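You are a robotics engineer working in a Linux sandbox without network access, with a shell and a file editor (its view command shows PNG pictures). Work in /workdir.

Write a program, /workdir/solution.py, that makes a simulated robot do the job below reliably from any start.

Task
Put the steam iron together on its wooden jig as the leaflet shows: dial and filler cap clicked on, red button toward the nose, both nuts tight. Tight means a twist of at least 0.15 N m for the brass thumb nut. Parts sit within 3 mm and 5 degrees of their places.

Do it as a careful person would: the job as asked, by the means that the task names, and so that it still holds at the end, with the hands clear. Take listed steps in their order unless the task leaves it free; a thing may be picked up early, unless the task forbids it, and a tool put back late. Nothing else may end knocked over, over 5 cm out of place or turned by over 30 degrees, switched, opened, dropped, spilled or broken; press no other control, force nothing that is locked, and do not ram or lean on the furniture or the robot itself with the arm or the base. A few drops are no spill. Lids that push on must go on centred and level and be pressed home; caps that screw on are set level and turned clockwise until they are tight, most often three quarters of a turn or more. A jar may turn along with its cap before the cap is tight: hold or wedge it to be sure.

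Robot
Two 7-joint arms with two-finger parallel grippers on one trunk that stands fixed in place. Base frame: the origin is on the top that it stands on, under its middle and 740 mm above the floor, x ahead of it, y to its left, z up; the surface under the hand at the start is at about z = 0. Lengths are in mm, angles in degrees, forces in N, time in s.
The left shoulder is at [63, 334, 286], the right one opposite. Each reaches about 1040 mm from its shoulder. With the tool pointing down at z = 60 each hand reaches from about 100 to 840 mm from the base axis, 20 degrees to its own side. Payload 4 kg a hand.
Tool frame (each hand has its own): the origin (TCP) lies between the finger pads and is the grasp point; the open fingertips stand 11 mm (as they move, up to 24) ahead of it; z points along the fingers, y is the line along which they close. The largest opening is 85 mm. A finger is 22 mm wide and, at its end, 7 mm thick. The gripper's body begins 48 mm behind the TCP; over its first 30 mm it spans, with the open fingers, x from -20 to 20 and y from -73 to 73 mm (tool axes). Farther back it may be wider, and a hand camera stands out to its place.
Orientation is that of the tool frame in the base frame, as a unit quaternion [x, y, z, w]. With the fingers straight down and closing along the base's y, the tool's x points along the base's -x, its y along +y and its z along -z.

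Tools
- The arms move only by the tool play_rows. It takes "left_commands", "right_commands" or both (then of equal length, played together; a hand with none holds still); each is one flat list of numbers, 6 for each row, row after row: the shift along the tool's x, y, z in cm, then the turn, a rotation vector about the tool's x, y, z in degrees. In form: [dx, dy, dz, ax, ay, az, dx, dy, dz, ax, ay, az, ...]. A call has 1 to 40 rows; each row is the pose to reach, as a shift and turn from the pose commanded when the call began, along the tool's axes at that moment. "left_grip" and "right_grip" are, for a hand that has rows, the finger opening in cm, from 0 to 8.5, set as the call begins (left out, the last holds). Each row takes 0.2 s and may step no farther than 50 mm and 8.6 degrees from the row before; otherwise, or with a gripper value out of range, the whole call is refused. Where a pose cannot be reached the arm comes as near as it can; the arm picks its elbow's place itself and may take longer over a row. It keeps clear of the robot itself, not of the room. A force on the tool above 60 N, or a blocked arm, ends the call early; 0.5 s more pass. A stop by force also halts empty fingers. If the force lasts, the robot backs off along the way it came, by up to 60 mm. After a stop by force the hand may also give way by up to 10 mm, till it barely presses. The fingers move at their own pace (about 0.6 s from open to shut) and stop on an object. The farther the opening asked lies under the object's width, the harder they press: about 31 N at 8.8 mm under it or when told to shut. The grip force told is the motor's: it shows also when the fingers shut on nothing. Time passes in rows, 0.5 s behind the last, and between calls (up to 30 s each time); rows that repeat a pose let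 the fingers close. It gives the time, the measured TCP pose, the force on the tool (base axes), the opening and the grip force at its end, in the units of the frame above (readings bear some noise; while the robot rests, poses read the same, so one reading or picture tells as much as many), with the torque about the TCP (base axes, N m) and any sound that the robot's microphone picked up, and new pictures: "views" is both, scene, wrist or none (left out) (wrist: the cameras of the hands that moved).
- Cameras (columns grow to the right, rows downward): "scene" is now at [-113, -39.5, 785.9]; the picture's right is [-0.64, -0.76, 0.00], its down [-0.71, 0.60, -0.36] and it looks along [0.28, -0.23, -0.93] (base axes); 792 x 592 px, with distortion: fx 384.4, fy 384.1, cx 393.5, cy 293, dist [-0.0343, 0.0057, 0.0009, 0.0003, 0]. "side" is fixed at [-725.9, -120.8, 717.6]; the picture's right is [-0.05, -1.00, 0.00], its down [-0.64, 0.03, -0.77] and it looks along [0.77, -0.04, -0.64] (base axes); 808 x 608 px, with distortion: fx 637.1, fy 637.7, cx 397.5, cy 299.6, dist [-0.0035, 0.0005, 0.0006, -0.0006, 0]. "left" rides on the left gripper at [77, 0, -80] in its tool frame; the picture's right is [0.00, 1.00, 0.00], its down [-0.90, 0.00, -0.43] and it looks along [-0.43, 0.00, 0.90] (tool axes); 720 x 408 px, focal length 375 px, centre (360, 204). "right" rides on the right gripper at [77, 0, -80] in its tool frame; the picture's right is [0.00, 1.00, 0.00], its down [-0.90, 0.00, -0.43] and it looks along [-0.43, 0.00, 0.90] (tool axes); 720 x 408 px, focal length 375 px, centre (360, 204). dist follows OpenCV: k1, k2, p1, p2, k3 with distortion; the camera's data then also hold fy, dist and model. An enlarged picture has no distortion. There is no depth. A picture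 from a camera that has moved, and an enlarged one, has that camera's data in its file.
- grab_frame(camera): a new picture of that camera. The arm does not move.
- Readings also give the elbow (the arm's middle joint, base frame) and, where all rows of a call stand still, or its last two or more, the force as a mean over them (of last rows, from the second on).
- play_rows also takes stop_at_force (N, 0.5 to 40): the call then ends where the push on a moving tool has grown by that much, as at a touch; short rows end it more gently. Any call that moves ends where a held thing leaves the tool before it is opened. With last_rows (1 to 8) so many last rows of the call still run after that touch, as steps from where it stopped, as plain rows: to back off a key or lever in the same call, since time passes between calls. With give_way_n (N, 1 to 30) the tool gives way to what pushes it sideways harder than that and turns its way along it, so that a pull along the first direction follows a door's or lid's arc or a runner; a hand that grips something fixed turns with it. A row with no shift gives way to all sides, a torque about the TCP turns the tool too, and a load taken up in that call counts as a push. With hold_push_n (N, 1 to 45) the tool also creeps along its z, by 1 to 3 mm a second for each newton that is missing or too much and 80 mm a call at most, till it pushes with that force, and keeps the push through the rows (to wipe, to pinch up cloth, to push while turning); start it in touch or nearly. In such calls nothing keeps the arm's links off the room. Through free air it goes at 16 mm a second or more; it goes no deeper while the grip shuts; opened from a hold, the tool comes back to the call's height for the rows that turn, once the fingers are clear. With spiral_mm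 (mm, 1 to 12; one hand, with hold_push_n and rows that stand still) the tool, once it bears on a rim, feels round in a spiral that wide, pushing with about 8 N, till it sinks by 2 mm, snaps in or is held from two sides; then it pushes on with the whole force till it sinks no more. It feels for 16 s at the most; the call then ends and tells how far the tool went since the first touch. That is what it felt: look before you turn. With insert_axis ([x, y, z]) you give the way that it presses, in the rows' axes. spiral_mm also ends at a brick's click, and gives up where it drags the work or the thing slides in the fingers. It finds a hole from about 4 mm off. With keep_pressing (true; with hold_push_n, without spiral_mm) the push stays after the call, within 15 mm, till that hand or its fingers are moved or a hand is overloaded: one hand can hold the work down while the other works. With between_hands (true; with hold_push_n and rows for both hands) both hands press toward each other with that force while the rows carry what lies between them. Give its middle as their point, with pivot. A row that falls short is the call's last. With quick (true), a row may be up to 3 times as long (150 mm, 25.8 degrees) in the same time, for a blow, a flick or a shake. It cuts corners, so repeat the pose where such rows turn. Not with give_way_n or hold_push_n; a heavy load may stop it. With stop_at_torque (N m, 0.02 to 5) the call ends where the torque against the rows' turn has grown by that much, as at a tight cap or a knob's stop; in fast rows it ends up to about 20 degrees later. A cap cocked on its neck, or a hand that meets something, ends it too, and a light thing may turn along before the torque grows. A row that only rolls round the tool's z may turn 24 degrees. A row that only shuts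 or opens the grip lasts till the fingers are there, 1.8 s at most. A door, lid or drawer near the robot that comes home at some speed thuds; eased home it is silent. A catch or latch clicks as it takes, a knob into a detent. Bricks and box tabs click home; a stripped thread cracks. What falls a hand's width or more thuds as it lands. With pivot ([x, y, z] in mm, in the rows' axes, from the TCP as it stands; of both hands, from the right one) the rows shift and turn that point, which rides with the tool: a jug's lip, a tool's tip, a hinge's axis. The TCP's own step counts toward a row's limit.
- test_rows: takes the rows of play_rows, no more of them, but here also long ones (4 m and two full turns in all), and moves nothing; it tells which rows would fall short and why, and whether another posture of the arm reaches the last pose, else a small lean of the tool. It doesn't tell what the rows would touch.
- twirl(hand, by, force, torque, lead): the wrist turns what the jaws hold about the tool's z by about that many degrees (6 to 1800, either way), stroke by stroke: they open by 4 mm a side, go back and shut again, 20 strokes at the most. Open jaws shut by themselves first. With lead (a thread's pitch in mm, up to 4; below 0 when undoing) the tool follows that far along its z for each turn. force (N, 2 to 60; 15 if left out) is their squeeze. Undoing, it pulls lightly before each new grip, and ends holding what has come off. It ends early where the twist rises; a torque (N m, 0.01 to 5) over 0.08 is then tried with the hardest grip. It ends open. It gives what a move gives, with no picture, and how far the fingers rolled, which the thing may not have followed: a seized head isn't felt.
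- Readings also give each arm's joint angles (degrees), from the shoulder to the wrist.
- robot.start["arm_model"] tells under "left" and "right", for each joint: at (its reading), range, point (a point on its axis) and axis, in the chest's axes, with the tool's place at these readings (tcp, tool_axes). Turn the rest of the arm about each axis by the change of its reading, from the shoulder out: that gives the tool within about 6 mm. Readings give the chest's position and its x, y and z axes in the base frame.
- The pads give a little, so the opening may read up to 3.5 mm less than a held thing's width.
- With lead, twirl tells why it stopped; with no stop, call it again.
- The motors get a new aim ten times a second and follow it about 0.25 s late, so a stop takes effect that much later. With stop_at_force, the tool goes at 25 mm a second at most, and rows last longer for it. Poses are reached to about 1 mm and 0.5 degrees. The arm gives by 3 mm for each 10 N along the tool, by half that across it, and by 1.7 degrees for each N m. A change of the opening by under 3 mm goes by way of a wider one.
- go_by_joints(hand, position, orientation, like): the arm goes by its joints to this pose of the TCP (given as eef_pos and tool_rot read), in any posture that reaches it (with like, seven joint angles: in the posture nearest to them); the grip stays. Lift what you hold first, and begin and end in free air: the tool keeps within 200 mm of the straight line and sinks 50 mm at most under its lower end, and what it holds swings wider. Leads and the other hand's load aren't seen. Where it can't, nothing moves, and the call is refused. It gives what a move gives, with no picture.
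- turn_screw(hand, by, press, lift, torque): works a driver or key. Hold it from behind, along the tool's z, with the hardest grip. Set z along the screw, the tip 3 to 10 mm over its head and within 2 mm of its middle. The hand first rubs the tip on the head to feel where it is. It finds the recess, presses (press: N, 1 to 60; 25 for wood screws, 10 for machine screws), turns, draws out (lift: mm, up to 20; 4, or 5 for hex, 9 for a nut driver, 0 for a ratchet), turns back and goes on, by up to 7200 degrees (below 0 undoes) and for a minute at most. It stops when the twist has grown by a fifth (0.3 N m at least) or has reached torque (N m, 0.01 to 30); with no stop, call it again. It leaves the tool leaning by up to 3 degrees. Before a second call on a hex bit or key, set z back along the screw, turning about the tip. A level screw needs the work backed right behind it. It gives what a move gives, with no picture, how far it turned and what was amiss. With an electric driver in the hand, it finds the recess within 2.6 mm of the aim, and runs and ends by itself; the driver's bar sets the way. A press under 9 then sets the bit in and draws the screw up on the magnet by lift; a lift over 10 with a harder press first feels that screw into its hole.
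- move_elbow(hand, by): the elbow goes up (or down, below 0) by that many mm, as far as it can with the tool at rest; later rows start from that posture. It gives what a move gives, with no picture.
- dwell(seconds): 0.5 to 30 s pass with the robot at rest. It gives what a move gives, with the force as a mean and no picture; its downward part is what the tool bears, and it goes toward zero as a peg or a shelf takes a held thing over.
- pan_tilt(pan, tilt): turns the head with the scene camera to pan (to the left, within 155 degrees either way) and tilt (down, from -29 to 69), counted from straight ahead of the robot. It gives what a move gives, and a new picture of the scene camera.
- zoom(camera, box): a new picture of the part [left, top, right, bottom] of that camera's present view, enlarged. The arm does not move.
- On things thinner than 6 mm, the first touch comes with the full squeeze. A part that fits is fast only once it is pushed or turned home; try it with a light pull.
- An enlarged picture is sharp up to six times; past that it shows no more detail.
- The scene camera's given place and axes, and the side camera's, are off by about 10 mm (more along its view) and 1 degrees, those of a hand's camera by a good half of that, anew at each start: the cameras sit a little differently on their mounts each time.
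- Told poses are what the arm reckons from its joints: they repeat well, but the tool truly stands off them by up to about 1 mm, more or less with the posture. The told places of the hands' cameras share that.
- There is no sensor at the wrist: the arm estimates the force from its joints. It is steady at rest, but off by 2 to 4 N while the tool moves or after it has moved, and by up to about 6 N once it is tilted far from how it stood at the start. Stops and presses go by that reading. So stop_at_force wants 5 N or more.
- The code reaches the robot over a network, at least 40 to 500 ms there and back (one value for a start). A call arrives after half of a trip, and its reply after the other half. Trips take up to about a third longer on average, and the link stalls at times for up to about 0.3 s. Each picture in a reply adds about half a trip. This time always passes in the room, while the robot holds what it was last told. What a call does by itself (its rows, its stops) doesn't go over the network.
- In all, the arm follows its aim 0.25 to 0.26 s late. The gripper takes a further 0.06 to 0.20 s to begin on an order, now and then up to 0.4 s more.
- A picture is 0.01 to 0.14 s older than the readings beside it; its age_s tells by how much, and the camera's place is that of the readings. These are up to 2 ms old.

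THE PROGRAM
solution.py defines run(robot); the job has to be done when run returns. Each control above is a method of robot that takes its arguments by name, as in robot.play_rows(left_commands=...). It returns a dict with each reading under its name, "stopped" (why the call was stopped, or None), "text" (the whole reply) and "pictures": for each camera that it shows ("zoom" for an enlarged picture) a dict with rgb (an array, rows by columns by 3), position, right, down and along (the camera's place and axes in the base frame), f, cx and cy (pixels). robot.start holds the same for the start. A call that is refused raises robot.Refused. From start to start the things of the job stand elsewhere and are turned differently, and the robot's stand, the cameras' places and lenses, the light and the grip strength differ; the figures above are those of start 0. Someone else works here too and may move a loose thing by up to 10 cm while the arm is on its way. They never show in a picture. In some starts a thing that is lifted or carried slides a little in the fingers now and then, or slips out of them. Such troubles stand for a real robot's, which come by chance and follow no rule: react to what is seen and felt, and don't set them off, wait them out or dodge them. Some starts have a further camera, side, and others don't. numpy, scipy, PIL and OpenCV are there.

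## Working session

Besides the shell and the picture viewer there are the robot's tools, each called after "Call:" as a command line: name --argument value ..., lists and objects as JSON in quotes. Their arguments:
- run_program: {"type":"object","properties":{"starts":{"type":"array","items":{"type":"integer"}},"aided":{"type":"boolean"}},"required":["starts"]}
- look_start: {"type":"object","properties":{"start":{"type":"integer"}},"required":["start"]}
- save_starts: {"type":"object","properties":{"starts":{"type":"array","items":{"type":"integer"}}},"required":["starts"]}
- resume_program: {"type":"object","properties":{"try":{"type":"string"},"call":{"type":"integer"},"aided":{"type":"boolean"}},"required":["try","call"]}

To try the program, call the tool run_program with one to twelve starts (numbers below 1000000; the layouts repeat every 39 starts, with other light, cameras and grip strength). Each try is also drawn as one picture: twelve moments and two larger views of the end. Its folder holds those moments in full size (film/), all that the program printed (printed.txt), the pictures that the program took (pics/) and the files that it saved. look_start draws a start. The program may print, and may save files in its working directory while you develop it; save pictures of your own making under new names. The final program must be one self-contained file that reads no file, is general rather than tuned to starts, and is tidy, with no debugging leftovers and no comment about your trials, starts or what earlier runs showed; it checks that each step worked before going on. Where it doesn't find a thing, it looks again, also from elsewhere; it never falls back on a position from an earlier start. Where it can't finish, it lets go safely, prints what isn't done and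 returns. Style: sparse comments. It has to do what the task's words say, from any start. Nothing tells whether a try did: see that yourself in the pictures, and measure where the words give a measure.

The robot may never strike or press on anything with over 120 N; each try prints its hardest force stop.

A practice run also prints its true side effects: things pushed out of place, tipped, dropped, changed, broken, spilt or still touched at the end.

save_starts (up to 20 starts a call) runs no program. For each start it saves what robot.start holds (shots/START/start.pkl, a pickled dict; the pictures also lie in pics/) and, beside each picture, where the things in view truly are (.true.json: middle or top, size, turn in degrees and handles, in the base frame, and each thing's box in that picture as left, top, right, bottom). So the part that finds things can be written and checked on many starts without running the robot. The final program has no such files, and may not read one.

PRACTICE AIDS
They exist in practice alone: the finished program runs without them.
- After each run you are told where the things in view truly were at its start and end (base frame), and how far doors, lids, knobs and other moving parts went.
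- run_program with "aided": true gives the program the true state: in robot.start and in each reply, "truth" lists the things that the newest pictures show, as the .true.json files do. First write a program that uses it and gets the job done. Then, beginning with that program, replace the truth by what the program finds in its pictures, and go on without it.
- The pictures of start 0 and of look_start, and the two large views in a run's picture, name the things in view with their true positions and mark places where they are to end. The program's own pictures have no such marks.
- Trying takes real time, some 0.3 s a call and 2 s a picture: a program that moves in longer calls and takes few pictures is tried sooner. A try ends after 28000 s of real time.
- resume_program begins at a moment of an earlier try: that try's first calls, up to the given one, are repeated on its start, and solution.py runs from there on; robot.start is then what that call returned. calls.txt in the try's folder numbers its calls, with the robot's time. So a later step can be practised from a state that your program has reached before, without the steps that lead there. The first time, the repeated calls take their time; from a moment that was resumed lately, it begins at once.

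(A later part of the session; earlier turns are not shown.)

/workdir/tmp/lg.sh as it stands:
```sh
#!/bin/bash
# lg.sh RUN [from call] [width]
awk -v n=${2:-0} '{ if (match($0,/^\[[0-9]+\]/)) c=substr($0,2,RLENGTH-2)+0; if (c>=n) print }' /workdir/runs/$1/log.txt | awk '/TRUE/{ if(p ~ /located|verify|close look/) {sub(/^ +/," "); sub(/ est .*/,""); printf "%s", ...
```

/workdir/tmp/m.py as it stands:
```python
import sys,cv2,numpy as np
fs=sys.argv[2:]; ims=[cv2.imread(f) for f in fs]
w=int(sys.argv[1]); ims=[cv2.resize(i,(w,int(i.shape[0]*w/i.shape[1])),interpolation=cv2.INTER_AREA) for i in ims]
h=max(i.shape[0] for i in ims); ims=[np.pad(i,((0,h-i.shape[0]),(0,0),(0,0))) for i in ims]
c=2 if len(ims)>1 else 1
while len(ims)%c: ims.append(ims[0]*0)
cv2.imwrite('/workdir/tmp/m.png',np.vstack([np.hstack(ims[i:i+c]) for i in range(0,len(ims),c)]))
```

Call:
run_program --starts '[70,61,62,63,64,65,68,71,73,75,76,77]' --aided true

```text
start 70: the program ran to its end; ended at 1364 s after 504 calls; force stops 0; side effects: none; picture: runs/025_start70/film.png
truly, at the start (base frame, mm): sole plate middle [280.0, -187.0, 67.0], turned 164.0 degrees; cream heat shield middle [942.0, -182.0, 9.0], turned 55.0 degrees; green water tank middle [315.0, 263.0, 19.0], turned 58.0 degrees; grey handle middle [743.0, 53.0, 33.0], turned -65.0 degrees; black heat dial middle [544.0, 108.0, 8.0], turned 162.0 degrees; yellow filler cap middle [658.0, -196.0, 8.0], turned -155.0 degrees; brass thumb nut middle [420.0, 32.0, 7.0], turned 113.0 degrees; brass thumb nut middle [451.0, 114.0, 7.0], turned -4.0 degrees; leaflet middle [662.0, 288.0, 133.0], turned -6.0 degrees
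truly, at the end (base frame, mm): sole plate middle [610.0, -40.0, 79.0], turned -1.0 degrees; cream heat shield middle [610.0, -41.0, 27.0], turned -1.0 degrees; green water tank middle [609.0, -40.0, 54.0], turned -1.0 degrees; grey handle middle [581.0, -41.0, 97.0], turned -1.0 degrees; black heat dial middle [582.0, -40.0, 72.0], turned 147.0 degrees; yellow filler cap middle [682.0, -41.0, 72.0], turned -141.0 degrees; brass thumb nut middle [520.0, -39.0, 136.0], turned 96.0 degrees; brass thumb nut middle [645.0, -41.0, 136.0], turned -117.0 degrees
Setback: the plate has left the fingers. Setback: the right arm was stopped: stopped in row 8 (right hand): the held thing left the tool; the commanded Setback: the right arm was stopped: stopped in row 1 (right hand): the held thing left the tool; the commanded The iron is put together. 1200s

start 61: the program ran to its end; ended at 1032 s after 404 calls; force stops 0; side effects: none; picture: runs/025_start61/film.png
truly, at the start (base frame, mm): sole plate middle [195.0, 177.0, 67.0], turned -171.0 degrees; cream heat shield middle [180.0, -527.0, 9.0], turned 134.0 degrees; green water tank middle [337.0, 50.0, 19.0], turned 0.0 degrees; grey handle middle [413.0, -444.0, 33.0], turned -59.0 degrees; black heat dial middle [156.0, -134.0, 8.0], turned 162.0 degrees; yellow filler cap middle [528.0, -373.0, 8.0], turned -1.0 degrees; brass thumb nut middle [383.0, 126.0, 7.0], turned 165.0 degrees; brass thumb nut middle [96.0, -158.0, 7.0], turned -172.0 degrees; leaflet middle [603.0, -77.0, 133.0], turned -81.0 degrees
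truly, at the end (base frame, mm): sole plate middle [310.0, -160.0, 79.0], turned -90.0 degrees; cream heat shield middle [310.0, -160.0, 27.0], turned -91.0 degrees; green water tank middle [310.0, -160.0, 54.0], turned -90.0 degrees; grey handle middle [311.0, -131.0, 97.0], turned -91.0 degrees; black heat dial middle [310.0, -133.0, 72.0], turned 145.0 degrees; yellow filler cap middle [309.0, -233.0, 72.0], turned -2.0 degrees; brass thumb nut middle [311.0, -70.0, 136.0], turned 66.0 degrees; brass thumb nut middle [310.0, -195.0, 136.0], turned 111.0 degrees
The iron is put together. 940s

start 62: the program ran to its end; ended at 1159 s after 471 calls; force stops 0; side effects: none; picture: runs/025_start62/film.png
truly, at the start (base frame, mm): sole plate middle [234.0, -177.0, 67.0], turned -91.0 degrees; cream heat shield middle [808.0, -176.0, 9.0], turned 77.0 degrees; green water tank middle [257.0, 48.0, 19.0], turned 178.0 degrees; grey handle middle [889.0, 28.0, 33.0], turned 2.0 degrees; black heat dial middle [549.0, 94.0, 8.0], turned -133.0 degrees; yellow filler cap middle [463.0, -187.0, 8.0], turned 40.0 degrees; brass thumb nut middle [657.0, 112.0, 7.0], turned -98.0 degrees; brass thumb nut middle [707.0, 104.0, 7.0], turned -3.0 degrees; leaflet middle [651.0, 311.0, 133.0], turned 1.0 degrees
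truly, at the end (base frame, mm): sole plate middle [610.0, -40.0, 79.0], turned 0.0 degrees; cream heat shield middle [610.0, -39.0, 27.0], turned 1.0 degrees; green water tank middle [609.0, -40.0, 54.0], turned 0.0 degrees; grey handle middle [580.0, -40.0, 97.0], turned 1.0 degrees; black heat dial middle [582.0, -40.0, 72.0], turned -133.0 degrees; yellow filler cap middle [682.0, -40.0, 72.0], turned -80.0 degrees; brass thumb nut middle [520.0, -40.0, 136.0], turned 115.0 degrees; brass thumb nut middle [645.0, -39.0, 136.0], turned -135.0 degrees
Setback: the shield does not sit right. The iron is put together. 1050s

start 63: the program ran to its end; ended at 999 s after 388 calls; force stops 0; side effects: none; picture: runs/025_start63/film.png
truly, at the start (base frame, mm): sole plate middle [317.0, -226.0, 67.0], turned -34.0 degrees; cream heat shield middle [818.0, -238.0, 9.0], turned 30.0 degrees; green water tank middle [228.0, 84.0, 19.0], turned -9.0 degrees; grey handle middle [792.0, -26.0, 33.0], turned 5.0 degrees; black heat dial middle [396.0, 120.0, 8.0], turned -164.0 degrees; yellow filler cap middle [753.0, 69.0, 8.0], turned 51.0 degrees; brass thumb nut middle [539.0, -202.0, 7.0], turned -92.0 degrees; brass thumb nut middle [459.0, 142.0, 7.0], turned 107.0 degrees; leaflet middle [572.0, 314.0, 133.0], turned -3.0 degrees
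truly, at the end (base frame, mm): sole plate middle [511.0, -40.0, 79.0], turned -1.0 degrees; cream heat shield middle [511.0, -40.0, 27.0], turned 0.0 degrees; green water tank middle [510.0, -40.0, 54.0], turned -1.0 degrees; grey handle middle [482.0, -40.0, 97.0], turned 0.0 degrees; black heat dial middle [483.0, -40.0, 72.0], turned -174.0 degrees; yellow filler cap middle [583.0, -41.0, 72.0], turned -55.0 degrees; brass thumb nut middle [421.0, -39.0, 136.0], turned -151.0 degrees; brass thumb nut middle [546.0, -41.0, 136.0], turned -5.0 degrees
The iron is put together. 921s

start 64: the program ran to its end; ended at 1203 s after 399 calls; force stops 0; side effects: none; picture: runs/025_start64/film.png
truly, at the start (base frame, mm): sole plate middle [113.0, 623.0, 67.0], turned 84.0 degrees; cream heat shield middle [202.0, -67.0, 9.0], turned 54.0 degrees; green water tank middle [317.0, 481.0, 19.0], turned 18.0 degrees; grey handle middle [368.0, -16.0, 33.0], turned 93.0 degrees; black heat dial middle [480.0, 293.0, 8.0], turned -33.0 degrees; yellow filler cap middle [496.0, 504.0, 8.0], turned -106.0 degrees; brass thumb nut middle [470.0, 221.0, 7.0], turned 118.0 degrees; brass thumb nut middle [474.0, 2.0, 7.0], turned -81.0 degrees; leaflet middle [645.0, 179.0, 133.0], turned -95.0 degrees
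truly, at the end (base frame, mm): sole plate middle [310.0, 238.0, 79.0], turned -90.0 degrees; cream heat shield middle [311.0, 239.0, 27.0], turned -90.0 degrees; green water tank middle [311.0, 240.0, 54.0], turned -90.0 degrees; grey handle middle [311.0, 267.0, 97.0], turned -90.0 degrees; black heat dial middle [311.0, 267.0, 72.0], turned -63.0 degrees; yellow filler cap middle [311.0, 167.0, 72.0], turned -136.0 degrees; brass thumb nut middle [311.0, 328.0, 136.0], turned 44.0 degrees; brass thumb nut middle [310.0, 203.0, 136.0], turned -117.0 degrees
The iron is put together. 1115s

start 65: the program ran to its end; ended at 1087 s after 415 calls; force stops 0; side effects: none; picture: runs/025_start65/film.png
truly, at the start (base frame, mm): sole plate middle [283.0, -177.0, 67.0], turned -3.0 degrees; cream heat shield middle [719.0, -248.0, 9.0], turned -178.0 degrees; green water tank middle [206.0, 61.0, 19.0], turned 51.0 degrees; grey handle middle [919.0, 44.0, 33.0], turned 39.0 degrees; black heat dial middle [613.0, 140.0, 8.0], turned 81.0 degrees; yellow filler cap middle [485.0, 99.0, 8.0], turned -151.0 degrees; brass thumb nut middle [719.0, 120.0, 7.0], turned -104.0 degrees; brass thumb nut middle [434.0, 96.0, 7.0], turned -149.0 degrees; leaflet middle [640.0, 305.0, 133.0], turned -6.0 degrees
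truly, at the end (base frame, mm): sole plate middle [610.0, -40.0, 79.0], turned 0.0 degrees; cream heat shield middle [610.0, -40.0, 27.0], turned 0.0 degrees; green water tank middle [609.0, -40.0, 54.0], turned 0.0 degrees; grey handle middle [582.0, -40.0, 97.0], turned 0.0 degrees; black heat dial middle [582.0, -40.0, 72.0], turned 82.0 degrees; yellow filler cap middle [682.0, -40.0, 72.0], turned -136.0 degrees; brass thumb nut middle [645.0, -40.0, 136.0], turned 138.0 degrees; brass thumb nut middle [520.0, -40.0, 136.0], turned 119.0 degrees
Setback: the fingers did not shut on the nut as they should. The iron is put together. 980s

start 68: the program ran to its end; ended at 1346 s after 543 calls; force stops 0; side effects: none; picture: runs/025_start68/film.png
truly, at the start (base frame, mm): sole plate middle [169.0, 71.0, 67.0], turned 82.0 degrees; cream heat shield middle [231.0, -540.0, 9.0], turned -84.0 degrees; green water tank middle [369.0, 149.0, 19.0], turned 89.0 degrees; grey handle middle [423.0, -481.0, 33.0], turned -126.0 degrees; black heat dial middle [459.0, -209.0, 8.0], turned 92.0 degrees; yellow filler cap middle [306.0, -338.0, 8.0], turned -145.0 degrees; brass thumb nut middle [384.0, -370.0, 7.0], turned 10.0 degrees; brass thumb nut middle [138.0, -190.0, 7.0], turned 0.0 degrees; leaflet middle [636.0, -183.0, 133.0], turned -91.0 degrees
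truly, at the end (base frame, mm): sole plate middle [310.0, -161.0, 79.0], turned -90.0 degrees; cream heat shield middle [310.0, -161.0, 27.0], turned -90.0 degrees; green water tank middle [310.0, -159.0, 54.0], turned -90.0 degrees; grey handle middle [309.0, -131.0, 97.0], turned -90.0 degrees; black heat dial middle [310.0, -132.0, 72.0], turned 124.0 degrees; yellow filler cap middle [310.0, -232.0, 72.0], turned -34.0 degrees; brass thumb nut middle [310.0, -71.0, 136.0], turned 40.0 degrees; brass thumb nut middle [310.0, -196.0, 136.0], turned -89.0 degrees
Setback: the left arm was stopped: stopped in row 16 (left hand): the held thing left the tool; the commanded  The iron is put together. 1220s

start 71: the program ran to its end; ended at 1114 s after 449 calls; force stops 0; side effects: none; picture: runs/025_start71/film.png
truly, at the start (base frame, mm): sole plate middle [236.0, 71.0, 67.0], turned -100.0 degrees; cream heat shield middle [122.0, -560.0, 9.0], turned -99.0 degrees; green water tank middle [390.0, 95.0, 19.0], turned 97.0 degrees; grey handle middle [396.0, -536.0, 33.0], turned 50.0 degrees; black heat dial middle [522.0, 13.0, 8.0], turned 108.0 degrees; yellow filler cap middle [444.0, -155.0, 8.0], turned 133.0 degrees; brass thumb nut middle [479.0, -399.0, 7.0], turned -89.0 degrees; brass thumb nut middle [465.0, -249.0, 7.0], turned 54.0 degrees; leaflet middle [651.0, -256.0, 133.0], turned -84.0 degrees
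truly, at the end (base frame, mm): sole plate middle [309.0, -260.0, 79.0], turned -90.0 degrees; cream heat shield middle [309.0, -259.0, 27.0], turned -90.0 degrees; green water tank middle [309.0, -259.0, 54.0], turned -90.0 degrees; grey handle middle [309.0, -230.0, 97.0], turned -91.0 degrees; black heat dial middle [309.0, -232.0, 72.0], turned 70.0 degrees; yellow filler cap middle [308.0, -332.0, 72.0], turned -33.0 degrees; brass thumb nut middle [309.0, -170.0, 136.0], turned -110.0 degrees; brass thumb nut middle [309.0, -295.0, 136.0], turned -1.0 degrees
Setback: the nut has left the fingers. The iron is put together. 1052s

start 73: the program ran to its end; ended at 1474 s after 402 calls; force stops 0; side effects: none; picture: runs/025_start73/film.png
truly, at the start (base frame, mm): sole plate middle [197.0, 12.0, 67.0], turned 16.0 degrees; cream heat shield middle [219.0, -505.0, 9.0], turned 178.0 degrees; green water tank middle [430.0, 113.0, 19.0], turned 98.0 degrees; grey handle middle [516.0, -596.0, 33.0], turned 121.0 degrees; black heat dial middle [490.0, -211.0, 8.0], turned 122.0 degrees; yellow filler cap middle [441.0, -136.0, 8.0], turned 76.0 degrees; brass thumb nut middle [404.0, -493.0, 7.0], turned -154.0 degrees; brass thumb nut middle [477.0, -351.0, 7.0], turned -134.0 degrees; leaflet middle [655.0, -255.0, 133.0], turned -85.0 degrees
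truly, at the end (base frame, mm): sole plate middle [310.0, -260.0, 79.0], turned -90.0 degrees; cream heat shield middle [310.0, -260.0, 27.0], turned -90.0 degrees; green water tank middle [309.0, -259.0, 54.0], turned -91.0 degrees; grey handle middle [310.0, -231.0, 97.0], turned -91.0 degrees; black heat dial middle [309.0, -232.0, 72.0], turned 117.0 degrees; yellow filler cap middle [308.0, -332.0, 72.0], turned 31.0 degrees; brass thumb nut middle [310.0, -295.0, 136.0], turned 137.0 degrees; brass thumb nut middle [311.0, -170.0, 136.0], turned -177.0 degrees
The iron is put together. 1243s

start 75: the program ran to its end; ended at 1087 s after 404 calls; force stops 0; side effects: none; picture: runs/025_start75/film.png
truly, at the start (base frame, mm): sole plate middle [110.0, -170.0, 67.0], turned -17.0 degrees; cream heat shield middle [792.0, -143.0, 9.0], turned 0.0 degrees; green water tank middle [197.0, 12.0, 19.0], turned 24.0 degrees; grey handle middle [832.0, 33.0, 33.0], turned 138.0 degrees; black heat dial middle [652.0, 88.0, 8.0], turned 162.0 degrees; yellow filler cap middle [523.0, 152.0, 8.0], turned -155.0 degrees; brass thumb nut middle [304.0, 193.0, 7.0], turned -105.0 degrees; brass thumb nut middle [554.0, 91.0, 7.0], turned -113.0 degrees; leaflet middle [576.0, 303.0, 133.0], turned -3.0 degrees
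truly, at the end (base frame, mm): sole plate middle [510.0, -40.0, 79.0], turned -1.0 degrees; cream heat shield middle [510.0, -41.0, 27.0], turned -1.0 degrees; green water tank middle [509.0, -41.0, 54.0], turned -1.0 degrees; grey handle middle [482.0, -40.0, 97.0], turned -1.0 degrees; black heat dial middle [482.0, -40.0, 72.0], turned 130.0 degrees; yellow filler cap middle [582.0, -43.0, 72.0], turned -171.0 degrees; brass thumb nut middle [545.0, -41.0, 136.0], turned 101.0 degrees; brass thumb nut middle [420.0, -39.0, 136.0], turned 167.0 degrees
The iron is put together. 981s

start 76: the program ran to its end; ended at 1218 s after 410 calls; force stops 0; side effects: none; picture: runs/025_start76/film.png
truly, at the start (base frame, mm): sole plate middle [147.0, 593.0, 67.0], turned 100.0 degrees; cream heat shield middle [190.0, -187.0, 9.0], turned -9.0 degrees; green water tank middle [382.0, 483.0, 19.0], turned -27.0 degrees; grey handle middle [462.0, -67.0, 33.0], turned 76.0 degrees; black heat dial middle [439.0, 87.0, 8.0], turned -47.0 degrees; yellow filler cap middle [189.0, 364.0, 8.0], turned -7.0 degrees; brass thumb nut middle [439.0, 227.0, 7.0], turned 103.0 degrees; brass thumb nut middle [436.0, 147.0, 7.0], turned -7.0 degrees; leaflet middle [664.0, 166.0, 133.0], turned -92.0 degrees
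truly, at the end (base frame, mm): sole plate middle [310.0, 139.0, 79.0], turned -91.0 degrees; cream heat shield middle [310.0, 140.0, 27.0], turned -91.0 degrees; green water tank middle [309.0, 141.0, 54.0], turned -91.0 degrees; grey handle middle [310.0, 168.0, 97.0], turned -91.0 degrees; black heat dial middle [310.0, 168.0, 72.0], turned -32.0 degrees; yellow filler cap middle [309.0, 68.0, 72.0], turned -8.0 degrees; brass thumb nut middle [310.0, 104.0, 136.0], turned -15.0 degrees; brass thumb nut middle [311.0, 229.0, 136.0], turned -54.0 degrees
The iron is put together. 1107s

start 77: the program ran to its end; ended at 1103 s after 393 calls; force stops 0; side effects: none; picture: runs/025_start77/film.png
truly, at the start (base frame, mm): sole plate middle [209.0, 215.0, 67.0], turned 82.0 degrees; cream heat shield middle [267.0, -492.0, 9.0], turned -146.0 degrees; green water tank middle [390.0, 238.0, 19.0], turned 101.0 degrees; grey handle middle [76.0, -214.0, 33.0], turned -8.0 degrees; black heat dial middle [126.0, -66.0, 8.0], turned -83.0 degrees; yellow filler cap middle [387.0, -267.0, 8.0], turned -91.0 degrees; brass thumb nut middle [376.0, -130.0, 7.0], turned 32.0 degrees; brass thumb nut middle [394.0, 33.0, 7.0], turned 136.0 degrees; leaflet middle [614.0, 17.0, 133.0], turned -88.0 degrees
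truly, at the end (base frame, mm): sole plate middle [260.0, -111.0, 79.0], turned -90.0 degrees; cream heat shield middle [260.0, -110.0, 27.0], turned -90.0 degrees; green water tank middle [260.0, -109.0, 54.0], turned -90.0 degrees; grey handle middle [260.0, -82.0, 97.0], turned -91.0 degrees; black heat dial middle [260.0, -82.0, 72.0], turned -82.0 degrees; yellow filler cap middle [260.0, -182.0, 72.0], turned -137.0 degrees; brass thumb nut middle [260.0, -146.0, 136.0], turned -65.0 degrees; brass thumb nut middle [261.0, -21.0, 136.0], turned 37.0 degrees
The iron is put together. 1052s
```

```bash
cd /workdir && ls runs/025_start75/pics | tail -5; tmp/lg.sh 025_start75 0 200 | grep -E "verify|calib"; grep -A1 -E "\]   twirl" runs/025_start75/log.txt | grep -v '^--' | paste - - | cut -c1-200; grep -E "inspect" runs/025_start75/log.txt | tail -3 | cut -c1-330
```

```text
430_right.png
433_right.json
433_right.png
452_right.json
452_right.png
[24] calibrated left 5 [-2.89 -5.12 -4.06 -0.47 -0.49 -0.31] [511.26 -38.98] 0.06 0.92 [0.19 0.22 0.06 0.04 0.03 0.02 0.04 0.03 0.03]
[42] calibrated right 5 [ 3.75 -1.01 -4.89 -0.1  -0.21 -0.07] [508.52 -40.57] -0.08 0.9 [0.21 0.27 0.07 0.04 0.03 0.03 0.04 0.03 0.03]
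[89] verify plate 0.79 [ 0.7  -0.16  1.12] 0.05 0.54 TRUE [510.0, -40.0] 1.0 0 [12.0, 146.0]
[123] verify shield 0.81 [-0.07 -0.26  0.37] 0.58 0.12 TRUE [510.0, -41.0] 1.0 0 [18.0, 36.0]
[176] verify tank 0.8 [ 0.26 -0.6  -0.6 ] 0.42 -0.02 TRUE [509.0, -41.0] 0.0 0 [36.0, 73.0]
[212] verify dial 0.93 [-0.18 -0.14  1.47] 1.21 0.14 TRUE [482.0, -42.0] 132.0 0 [64.0, 80.0]
[249] verify cap 1.0 [ 0.85  0.19 -1.75] 0.2 0.16 TRUE [582.0, -41.0] -170.0 0 [64.0, 80.0]
[293] verify handle 0.89 [ 0.54  0.13 -2.79] 0.29 0.34 TRUE [482.0, -41.0] 0.0 0 [64.0, 130.0]
[327] verify nut 1 0.82 [-1.14  0.31  3.47] 0.88 0.32 TRUE [420.0, -41.0] -141.0 0 [135.0, 148.0]
[347] verify nut 1 0.87 [-1.54  1.42  0.07] 1.24 0.17 TRUE [421.0, -39.0] 167.0 0 [130.0, 143.0]
[383] verify nut 2 0.96 [-0.53  0.67  4.73] 0.6 0.39 TRUE [546.0, -40.0] -164.0 0 [135.0, 148.0]
[402] verify nut 2 0.83 [-0.04  0.39  1.22] 1.02 0.68 TRUE [545.0, -41.0] 101.0 0 [130.0, 143.0]
[337]   twirl 720.0 None [-0.09 -0.37 -1.43]	      TRUE [421.0, -40.0] -142.0 0 [133.0, 146.0] est [420.89 -39.67 161.59] -45.0 180.0
[339]   twirl 1440.0 None [ 0.31 -0.37 -3.13]	      TRUE [421.0, -40.0] -146.0 0 [131.0, 144.0] est [420.89 -39.67 161.59] -45.0 180.0
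[341]   twirl 2120.0 the twist at the wrist rose to the torque asked for [-0.49  0.43 -4.03]	      TRUE [421.0, -40.0] -180.0 0 [130.0, 143.0] est [420.89 -39.67 161.59] -45.0 180.0
[343]   twirl 2150.0 the twist at the wrist rose to the torque asked for [-0.09  0.13 -2.03]	      TRUE [421.0, -39.0] 167.0 0 [130.0, 143.0] est [420.89 -39.67 161.59] -45.0 180.0
[390]   twirl 720.0 None [ 0.83  0.47 -1.04]	      TRUE [546.0, -40.0] -160.0 0 [133.0, 146.0] est [546.81 -38.53 162.85] -15.0 180.0
[392]   twirl 1440.0 None [ 1.03  0.47 -2.24]	      TRUE [546.0, -40.0] -159.0 0 [131.0, 144.0] est [546.81 -38.53 162.85] -15.0 180.0
[394]   twirl 2160.0 None [ 0.13  0.87 -4.94]	      TRUE [546.0, -40.0] -160.0 0 [130.0, 143.0] est [546.81 -38.53 162.85] -15.0 180.0
[396]   twirl 2247.0 the twist at the wrist rose to the torque asked for [ 0.23  0.27 -2.84]	      TRUE [546.0, -41.0] 103.0 0 [130.0, 143.0] est [546.81 -38.53 162.85] -15.0 180.0
[398]   twirl 2277.0 the twist at the wrist rose to the torque asked for [ 0.03 -0.03 -3.34]	      TRUE [545.0, -41.0] 101.0 0 [130.0, 143.0] est [546.81 -38.53 162.85] -15.0 180.0
[383]   inspect 0.85 1382 [-0.12 -0.12 -0.41 -0.13  0.1   0.  ] sh[ 0.25 -0.04 -0.05] ta[ 0.11  0.03 -0.04] di[0.17 0.21 0.  ] ca[ 0.17 -0.07  0.  ] ha[-0.18  0.2  -0.05] nu[0. 0. 0.] nu[-0.6   0.19 -1.27 -0.07  0.59  0.06]
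[386]   inspect 0.87 1452 [ 0.13  0.02  0.13 -0.1   0.12  0.01] sh[ 0.1   0.03 -0.01] ta[ 0.05  0.11 -0.1 ] di[ 0.1   0.15 -0.  ] ca[ 0.03 -0.    0.  ] ha[0.   0.07 0.08] nu[ 0.03  0.03 -0.  ] nu[0.02 0.16 0.  ]
[402]   inspect 0.81 1609 [-0.57  0.71  0.05  0.02  0.11 -0.14] sh[-0.18 -0.53 -0.4 ] ta[-0.14 -0.45 -0.46] di[-0.13 -0.29 -0.  ] ca[-0.09 -0.27 -0.  ] ha[-0.29 -0.14 -0.57] nu[0.41 0.52 0.  ] nu[-0.18 -1.04  1.22  0.89  0.51  0.03]
```

View /workdir/runs/025_start75/film.png

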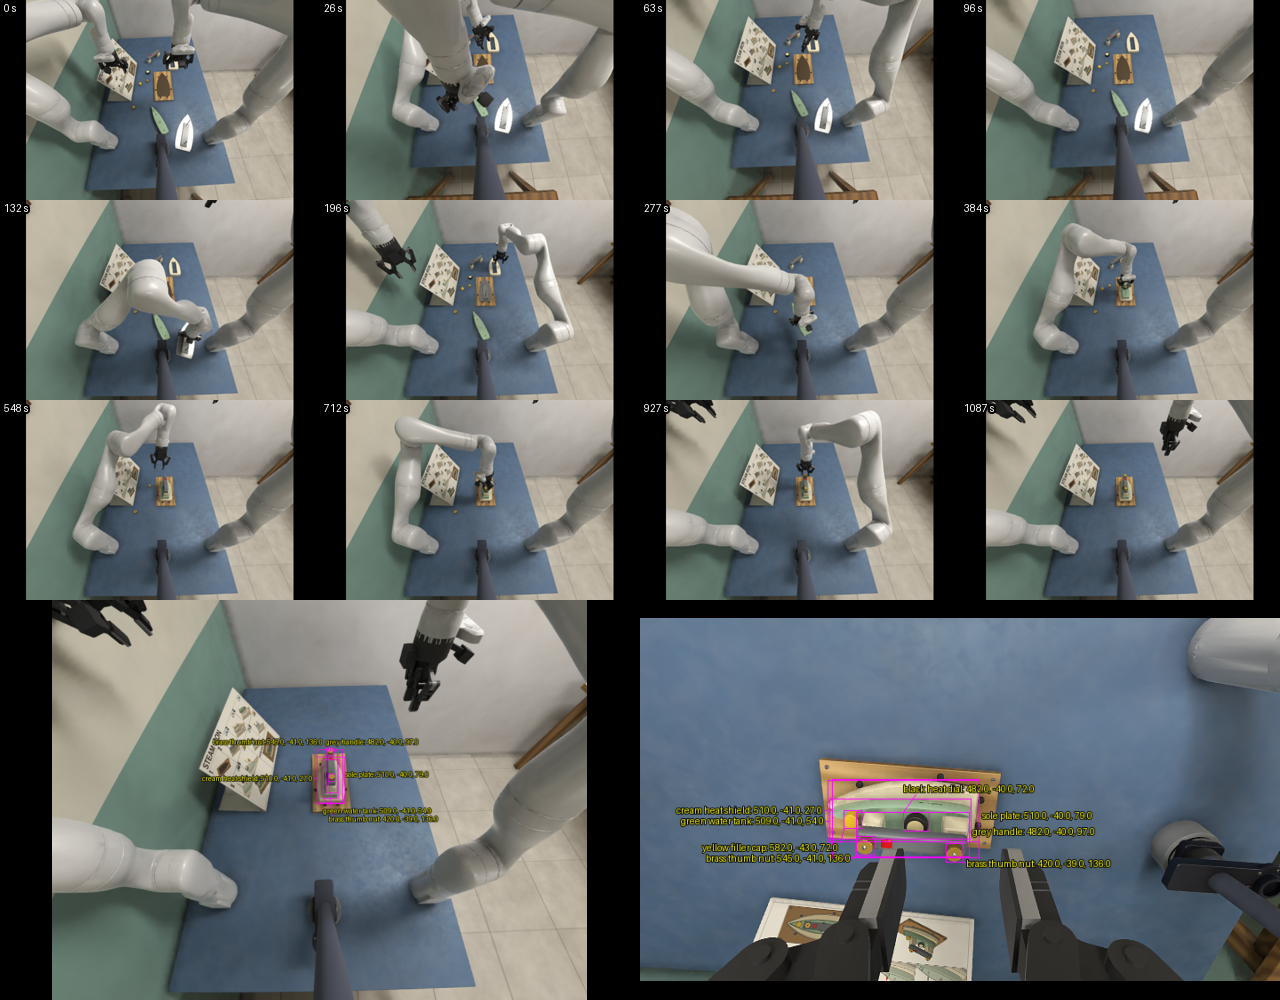

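```bash
cd /workdir && cat dev/cfg.py dev/drops.py; grep KEEP runs/025_start75/log.txt | tail -3; for s in 62 65; do echo == $s; awk '/TRUE/{sub(/^ +/," "); printf "%s",$0; next}{printf "\n%s",substr($0,1,170)}' runs/025_start$s/log.txt | grep -v -E "KEEP|inspect" | grep -B12 -A4 Setback | cut -c1-230; done
```

```text
RESUME=('014_start8',245); TODO=['handle','nut 2']; FLIP=['nut 1']; DBG['max']=750

def run(robot):
    import io,sys,traceback,time
    out=sys.stdout; sys.stdout=f=open('log.txt','w',buffering=1); t0=time.time()
    j=revive(robot,*RESUME) if RESUME else Job(robot)
    if RESUME: j.bench.survey=lambda:None
    rng=np.random.default_rng(int(abs(robot.start['left_eef_pos'][0]*10)+abs(robot.start['right_eef_pos'][1]*10)))
    todo=set(TODO); install=j.install; step=j.step; search=j.bench.search
    def mystep(name):
        if name in j.done: return
        if name in FLIP:
            FLIP.remove(name); t=next(t for t in j.bench.loose if t.kind=='nut'); t.T=t.T@pose((0,0,13),(180,0,0))
        step(name)
    j.step=mystep
    def once(kind):
        try: search(kind)
        except Trouble as e:
            if 'was found' in str(e): raise RuntimeError(str(e))
            raise
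    j.bench.search=once
    def faulty(planner):
        name,kind,hand,rig,b=planner.name,planner.kind,j.hand,j.rig,j.bench
        if name not in todo: return install(planner)
        todo.discard(name)
        mode=rng.choice(['jig','jig','table'] if kind in('plate','shield','tank') else ['jig','table','table'])
        if mode=='table' and kind not in('plate','shield','tank'):
            place,Q=planner.resting_place(hand,j.in_tool()); b.travel(hand,Q,j.load())
            turn=pose(turn=(rng.choice([-1,1])*rng.uniform(35,50),0,0) if kind=='handle' else (0,rng.uniform(-40,60),0))
            goal=raised(rig.tool(hand)@turn,-rng.uniform(0,40))
        elif mode=='table': goal=raised(rig.tool(hand)@pose(turn=(0,rng.uniform(-15,15),0)),30)
        else:
            turns=np.array([flat(0,0,0,y) for y in range(0,360 if kind in ROUND else 1,15)])
            cost,_,Q=planner.over_seat(hand,turns@inv(j.in_tool())); k=(cost+np.abs(Q-rig.joints(hand)).max(axis=1)/100).argmin()
            b.travel(hand,Q[k],j.load())
            goal=shifted(rig.tool(hand)@pose(turn=(0,0,rng.normal(0,12))),np.r_[rng.normal(0,22,2),5])
        rig.move(hand,goal)
        side=rng.normal(0,0.9,2); rig.rows(hand,[np.r_[side*k,0,0,0,0] for k in(1,2,3,3)],GRIPS[kind].width+14); rig.grip(hand,0)
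        log('FORCED DROP',name,mode,rig.tool(hand)[:3,3]); keep(j,'drop')
        raise Trouble('forced drop')
    j.install=faulty
    if not FLIP: j.tighten=lambda name:None
    try: j.run()
    except Exception: traceback.print_exc(file=f)
    sys.stdout=out; L=open('log.txt').read().split('\n')
    print(' '.join(l[:70].replace('Setback: ','') for l in L if l.startswith(('Setback','Not done','The iron')) or 'Error' in l)[-500:],f'{time.time()-t0:.0f}s')
[311] KEEP insert
[347] KEEP step nut 2
[367] KEEP insert
== 62
[105]   held shield 0.65 [0.1 0.1 0.6] [-0.04  0.05 -0.1 ] tries 9 TRUE [808.0, -176.0] 77.0 0 [0.0, 18.0] est [ 807.33 -178.03    0.2 ] 77.2 0.1
[108]   held shield 0.88 [-0.14  0.2   0.57] [-0.11  0.2   0.01] tries 0 TRUE [806.0, -183.0] 77.0 0 [129.0, 148.0] est [ 804.96 -185.12  130.44] 77.1 0.3
[113]   held shield 0.89 [-1.98  0.57 -5.69] [-7.8   7.59  0.99] tries 5 TRUE [610.0, 67.0] 0.0 11 [149.0, 214.0] est [608.28  65.09 173.41] -0.3 10.7
[115]   held shield 0.9 [ 0.01 -0.02 -0.18] [-0.41  0.15  0.02] tries 0 TRUE [611.0, -151.0] 0.0 11 [148.0, 214.0] est [ 609.34 -152.89  173.18] -0.3 11.1
[116]   line up 126.34 11.21
[119]   held shield 0.85 [-0.06  0.02 -0.27] [-0.14  0.37  0.04] tries 0 TRUE [611.0, -41.0] -1.0 0 [43.0, 62.0] est [610.69 -42.73  45.  ] -0.6 0.4
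[119]   line up 0.52 0.56
[121]   held shield 0.86 [-0.13  0.04 -0.33] [-0.07  0.49  0.04] tries 0 TRUE [611.0, -41.0] 0.0 0 [26.0, 46.0] est [610.58 -42.63  28.43] -0.2 0.5
[121]   stage 10 0.0 [-0.08 -0.26  9.02] [0.05 0.63 0.14] [ 0.5  0.1 -0.7]
[124] verify shield 0.28 [-2.05 -1.3  -5.31] 3.27 -1.79 TRUE [610.0, -31.0] -3.0 12 [18.0, 59.0] est [608.49 -43.41  14.09] -2.0 3.4
[127] verify shield 0.32 [ 1.21  0.5  -3.24] 8.47 0.72 TRUE [610.0, -31.0] -3.0 12 [18.0, 59.0] est [611.64 -41.52  16.17] 0.4 8.5
[130] verify shield 0.38 [ 1.47  1.02 -3.3 ] 9.74 0.36 TRUE [610.0, -31.0] -3.0 12 [18.0, 59.0] est [611.97 -41.02  16.1 ] 0.1 9.7
Setback: the shield does not sit right.
[136] note scene ca(464,-189|0.91) di(550,92|0.73) ha(891,25,2|0.58) le(656,310,1|0.61) nu(657,112|0.78) nu(706,102|0.76) ta(257,47,178|0.74) MISSING shield
[138] note scene ca(464,-189|0.86) di(550,93|0.76) ha(891,25,2|0.58) le(656,310,1|0.65) nu(706,103|0.79) nu(657,112|0.75) ta(256,47,178|0.74) MISSING shield
[150]   located shield [610.25 -33.6   30.04] -3 13 0.9 1872 TRUE [610.0, -31.0] -3.0 12 [18.0, 59.0] est [610.25 -33.6   30.04] -3.4 12.5
[150] plan shield rescue right 13.7 [ 38.  60.   0.  32.   9.  96. -41.] None
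== 65
[277]   held handle 1.0 [-0.05  0.01  0.03] [-0.    0.05  0.01] tries 0 TRUE [582.0, -41.0] 1.0 1 [102.0, 170.0] est [581.9 -42.3 102.7] 0.5 0.2
[277]   stage 38 0.0 [ 0.26 -0.55 37.44] [0.05 0.2  0.07] [-1.4  3.4  2.4]
[279]   held handle 0.95 [-0.07  0.01  0.11] [0.   0.04 0.02] tries 0 TRUE [582.0, -41.0] 0.0 0 [72.0, 139.0] est [582.12 -41.85  72.67] -0.0 0.3
[279]   stage 7 0.0 [ 0.48 -0.09  7.41] [ 0.09 -0.24 -0.4 ] [-1.5  0.6  1.2]
[281]   held handle 0.91 [-0.02 -0.01 -0.05] [0.   0.05 0.02] tries 0 TRUE [582.0, -40.0] 0.0 0 [64.0, 131.0] est [581.94 -41.32  64.21] 0.5 0.3
[281]   stage 0 0.0 [ 0.3   0.43 -1.05] [-0.3  -0.13  0.07] [-2.   1.2  3.5]
[284]   studs 0.69 64 [-0.72 -0.04 -0.01] [0.29 0.32 0.17]
[284] verify handle 0.91 [ 0.4   0.53 -2.12] 0.3 -0.14 TRUE [582.0, -40.0] 0.0 0 [64.0, 130.0] est [582.36 -40.86  63.14] 0.5 0.3
[284] plan nut seat left 0.7 [ 32.  27.  -0. 101.   0.  52. -52.] None
[291] note left le(644,304,-6|0.54) nu(429,94|0.80) nu(717,120|0.63) 
[291] plan nut seat left 0.3 [ 32.  27.  -0. 101.   0.  52. -52.] None
[294]   close look [3.68 1.37] 0.92 TRUE [434.0, 96.0] -149.0 0 [0.0, 13.0] est [432.66  95.81   0.  ] -0.0 0.0
Setback: the fingers did not shut on the nut as they should.
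[300] plan nut seat left 0.3 [ 32.  27.  -0. 101.   0.  52. -52.] None
[304] note left le(644,304,-6|0.54) nu(717,120|0.62) nu(533,74|0.47) 
[304] plan nut seat left 0.9 [ 28.  38.  -0.  80.   0.  62. -68.] None
[307] note left le(644,304,-6|0.53) nu(527,74|0.79) nu(717,120|0.60) 
```

```bash
cd /workdir && sed -n 119,125p runs/025_start62/calls.txt; grep -E "^\[(12[0-4])\]" runs/025_start62/log.txt | cut -c1-250; python tmp/m.py 900 runs/025_start62/d119_held.jpg runs/025_start62/d121_held.jpg runs/025_start62/d124_insp0.jpg runs/025_start62/d150_loc0.jpg; grep -h -A2 "stage 10 " runs/02[345]*/log.txt | grep -E "stage" | cut -c1-100 | head -40
```

```text
119 216.8 s grab_frame
120 219.0 s play_rows
121 219.1 s grab_frame
122 220.7 s play_rows
123 223.5 s play_rows
124 223.5 s grab_frame
125 226.0 s go_by_joints
[121]   held shield 0.86 [-0.13  0.04 -0.33] [-0.07  0.49  0.04] tries 0
[121]   stage 10 0.0 [-0.08 -0.26  9.02] [0.05 0.63 0.14] [ 0.5  0.1 -0.7]
[124]   inspect 0.59 672 [-0.4  -0.31  0.83 -0.1  -0.05 -0.04] pl[-0.16  0.24  0.13] sh[-2.2  -1.06 -5.31  1.97 -2.6  -1.61]
[124] verify shield 0.28 [-2.05 -1.3  -5.31] 3.27 -1.79
[150]   stage 10 0.0 [ 2.19 -0.52 11.43] [-0.02 -1.83 -0.01] [-0.7  1.7  1.9]
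[154]   stage 10 1.3 [-0.44 -0.01 11.44] [ 0.2  -1.66  0.16] [0.2 1.8 2.1]
[158]   stage 10 1.8 [ 0.31  0.02 11.15] [ 0.09 -1.42 -0.45] [-1.7  1.   2.1]
[162]   stage 10 2.3 [ 2.53  0.57 11.38] [ 0.21 -0.73  0.29] [-1.3  2.2 -0.8]
[179]   stage 10 0.0 [ 1.68 -0.35 11.57] [ 0.25 -0.28  0.02] [-2.3  1.8  1.9]
[254]   stage 10 0.0 [ 2.92 -0.47  8.8 ] [-0.12  0.58 -0.26] [-0.1 -0.2 -0.2]
[152]   stage 10 0.0 [ 0.79 -0.01  9.82] [-0.06  0.55 -0.08] [-0.7 -1.  -0.9]
[122]   stage 10 0.0 [-0.52  0.19  9.8 ] [ 0.25 -0.26  0.02] [-0.8  0.1 -1.6]
[139]   stage 10 0.0 [-0.02 -0.49  9.91] [0.11 0.04 0.08] [ 0.5  0.2 -0.6]
[125]   stage 10 0.0 [-0.06  0.09 10.26] [ 0.15  0.   -0.32] [ 0.4 -0.1 -0.1]
[137]   stage 10 0.0 [0.33 0.09 9.63] [-0.33  0.07 -0.2 ] [-0.4 -0.2 -3.2]
[145]   stage 10 0.0 [ 0.14 -0.19  9.51] [ 0.36 -0.02 -0.12] [ 1.2  1.8 -1. ]
[170]   stage 10 0.0 [ 1.28 -0.35 12.32] [-0.02 -1.85  0.03] [ 0.  -0.4  2.9]
[195]   stage 10 0.0 [ 1.67  0.07 10.74] [ 0.08 -1.67  0.36] [-0.6  0.4  2.4]
[199]   stage 10 1.3 [-2.45  0.53 11.69] [ 0.04 -1.38  0.01] [0.8 0.6 0.6]
[203]   stage 10 1.8 [ 1.7  -0.09 10.86] [ 0.03 -0.76 -0.26] [ 1.8 -1.   1.1]
[205]   stage 10 0.0 [-1.72 -0.16 11.4 ] [-0.03 -0.89  0.21] [2.3 0.5 1.1]
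[282]   stage 10 0.0 [ 0.16  0.76 11.44] [-0.05  0.19  0.05] [2.4 0.7 3.1]
[144]   stage 10 0.0 [-0.19 -0.22 10.01] [ 0.04 -0.04  0.19] [ 0.6 -0.8  0.2]
[145]   stage 10 0.0 [-0.03  0.36  9.84] [0.02 0.08 0.02] [ 0.5 -0.1  2.1]
[139]   stage 10 0.0 [0.33 0.02 9.54] [0.24 0.05 0.03] [ 1.3  0.4 -0.2]
[170]   stage 10 0.0 [-0.4  -0.23  9.51] [-0.34  0.26 -0.02] [ 1.5  0.6 -0.1]
[177]   stage 10 0.0 [ 0.29 -0.19  9.91] [-0.25  0.06 -0.08] [-0.4  0.8  1. ]
[132]   stage 10 0.0 [ 0.47 -0.06 10.52] [-0.06 -0.18  0.  ] [ 0.2 -0.1 -0.7]
[119]   stage 10 0.0 [ 0.   -0.11 10.4 ] [0.12 0.11 0.06] [-0.2  1.4 -3.2]
[136]   stage 10 0.0 [-0.51 -0.26 10.51] [-0.3  -0.17  0.2 ] [ 0.8 -0.9 -1. ]
[120]   stage 10 0.0 [-0.34 -0.03  9.49] [-0.05  0.05  0.37] [-0.2  1.1 -0.7]
[132]   stage 10 0.0 [ 0.17  0.54 10.01] [-0.25  0.06  0.06] [ 0.2 -0.2  0.4]
[125]   stage 10 0.0 [0.64 0.23 9.65] [ 0.12  0.16 -0.38] [-1.9 -0.3 -0.4]
[148]   stage 10 0.0 [ 0.12  0.47 10.27] [-0.27  0.27  0.29] [0.2 0.9 2.5]
[175]   stage 10 0.0 [-0.11 -0.48 10.14] [-0.16  0.07  0.22] [ 1.   0.  -0.2]
[149]   stage 10 0.0 [-0.5  -0.66  9.68] [-0.11  0.03  0.26] [-1.6  0.9  0. ]
[151]   stage 10 0.0 [-0.55  0.4   9.25] [ 0.14  0.21 -0.16] [ 1.4 -0.8  0.8]
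[127]   stage 10 0.0 [-0.21  0.34  9.66] [-0.15 -0.25 -0.3 ] [ 0.4  0.8 -0.8]
[121]   stage 10 0.0 [-0.08 -0.26  9.02] [0.05 0.63 0.14] [ 0.5  0.1 -0.7]
[200]   stage 10 0.0 [-1.05  0.35 10.07] [-0.2   1.08  0.06] [-1.7  0.1  1.1]
[120]   stage 10 0.0 [-0.   -0.14 10.48] [-0.13  0.16 -0.25] [-0.5  0.3 -0.7]
[117]   stage 10 0.0 [ 0.14 -0.32 10.33] [ 0.26 -0.11  0.03] [ 0.   0.1 -0.7]
[115]   stage 10 0.0 [0.43 0.38 9.47] [ 0.27 -0.02 -0.09] [0.3 1.9 1.1]
[252]   stage 10 0.0 [ 0.55 -0.09  9.7 ] [-0.2  -0.58  0.09] [-1.4  1.2  0.2]
```

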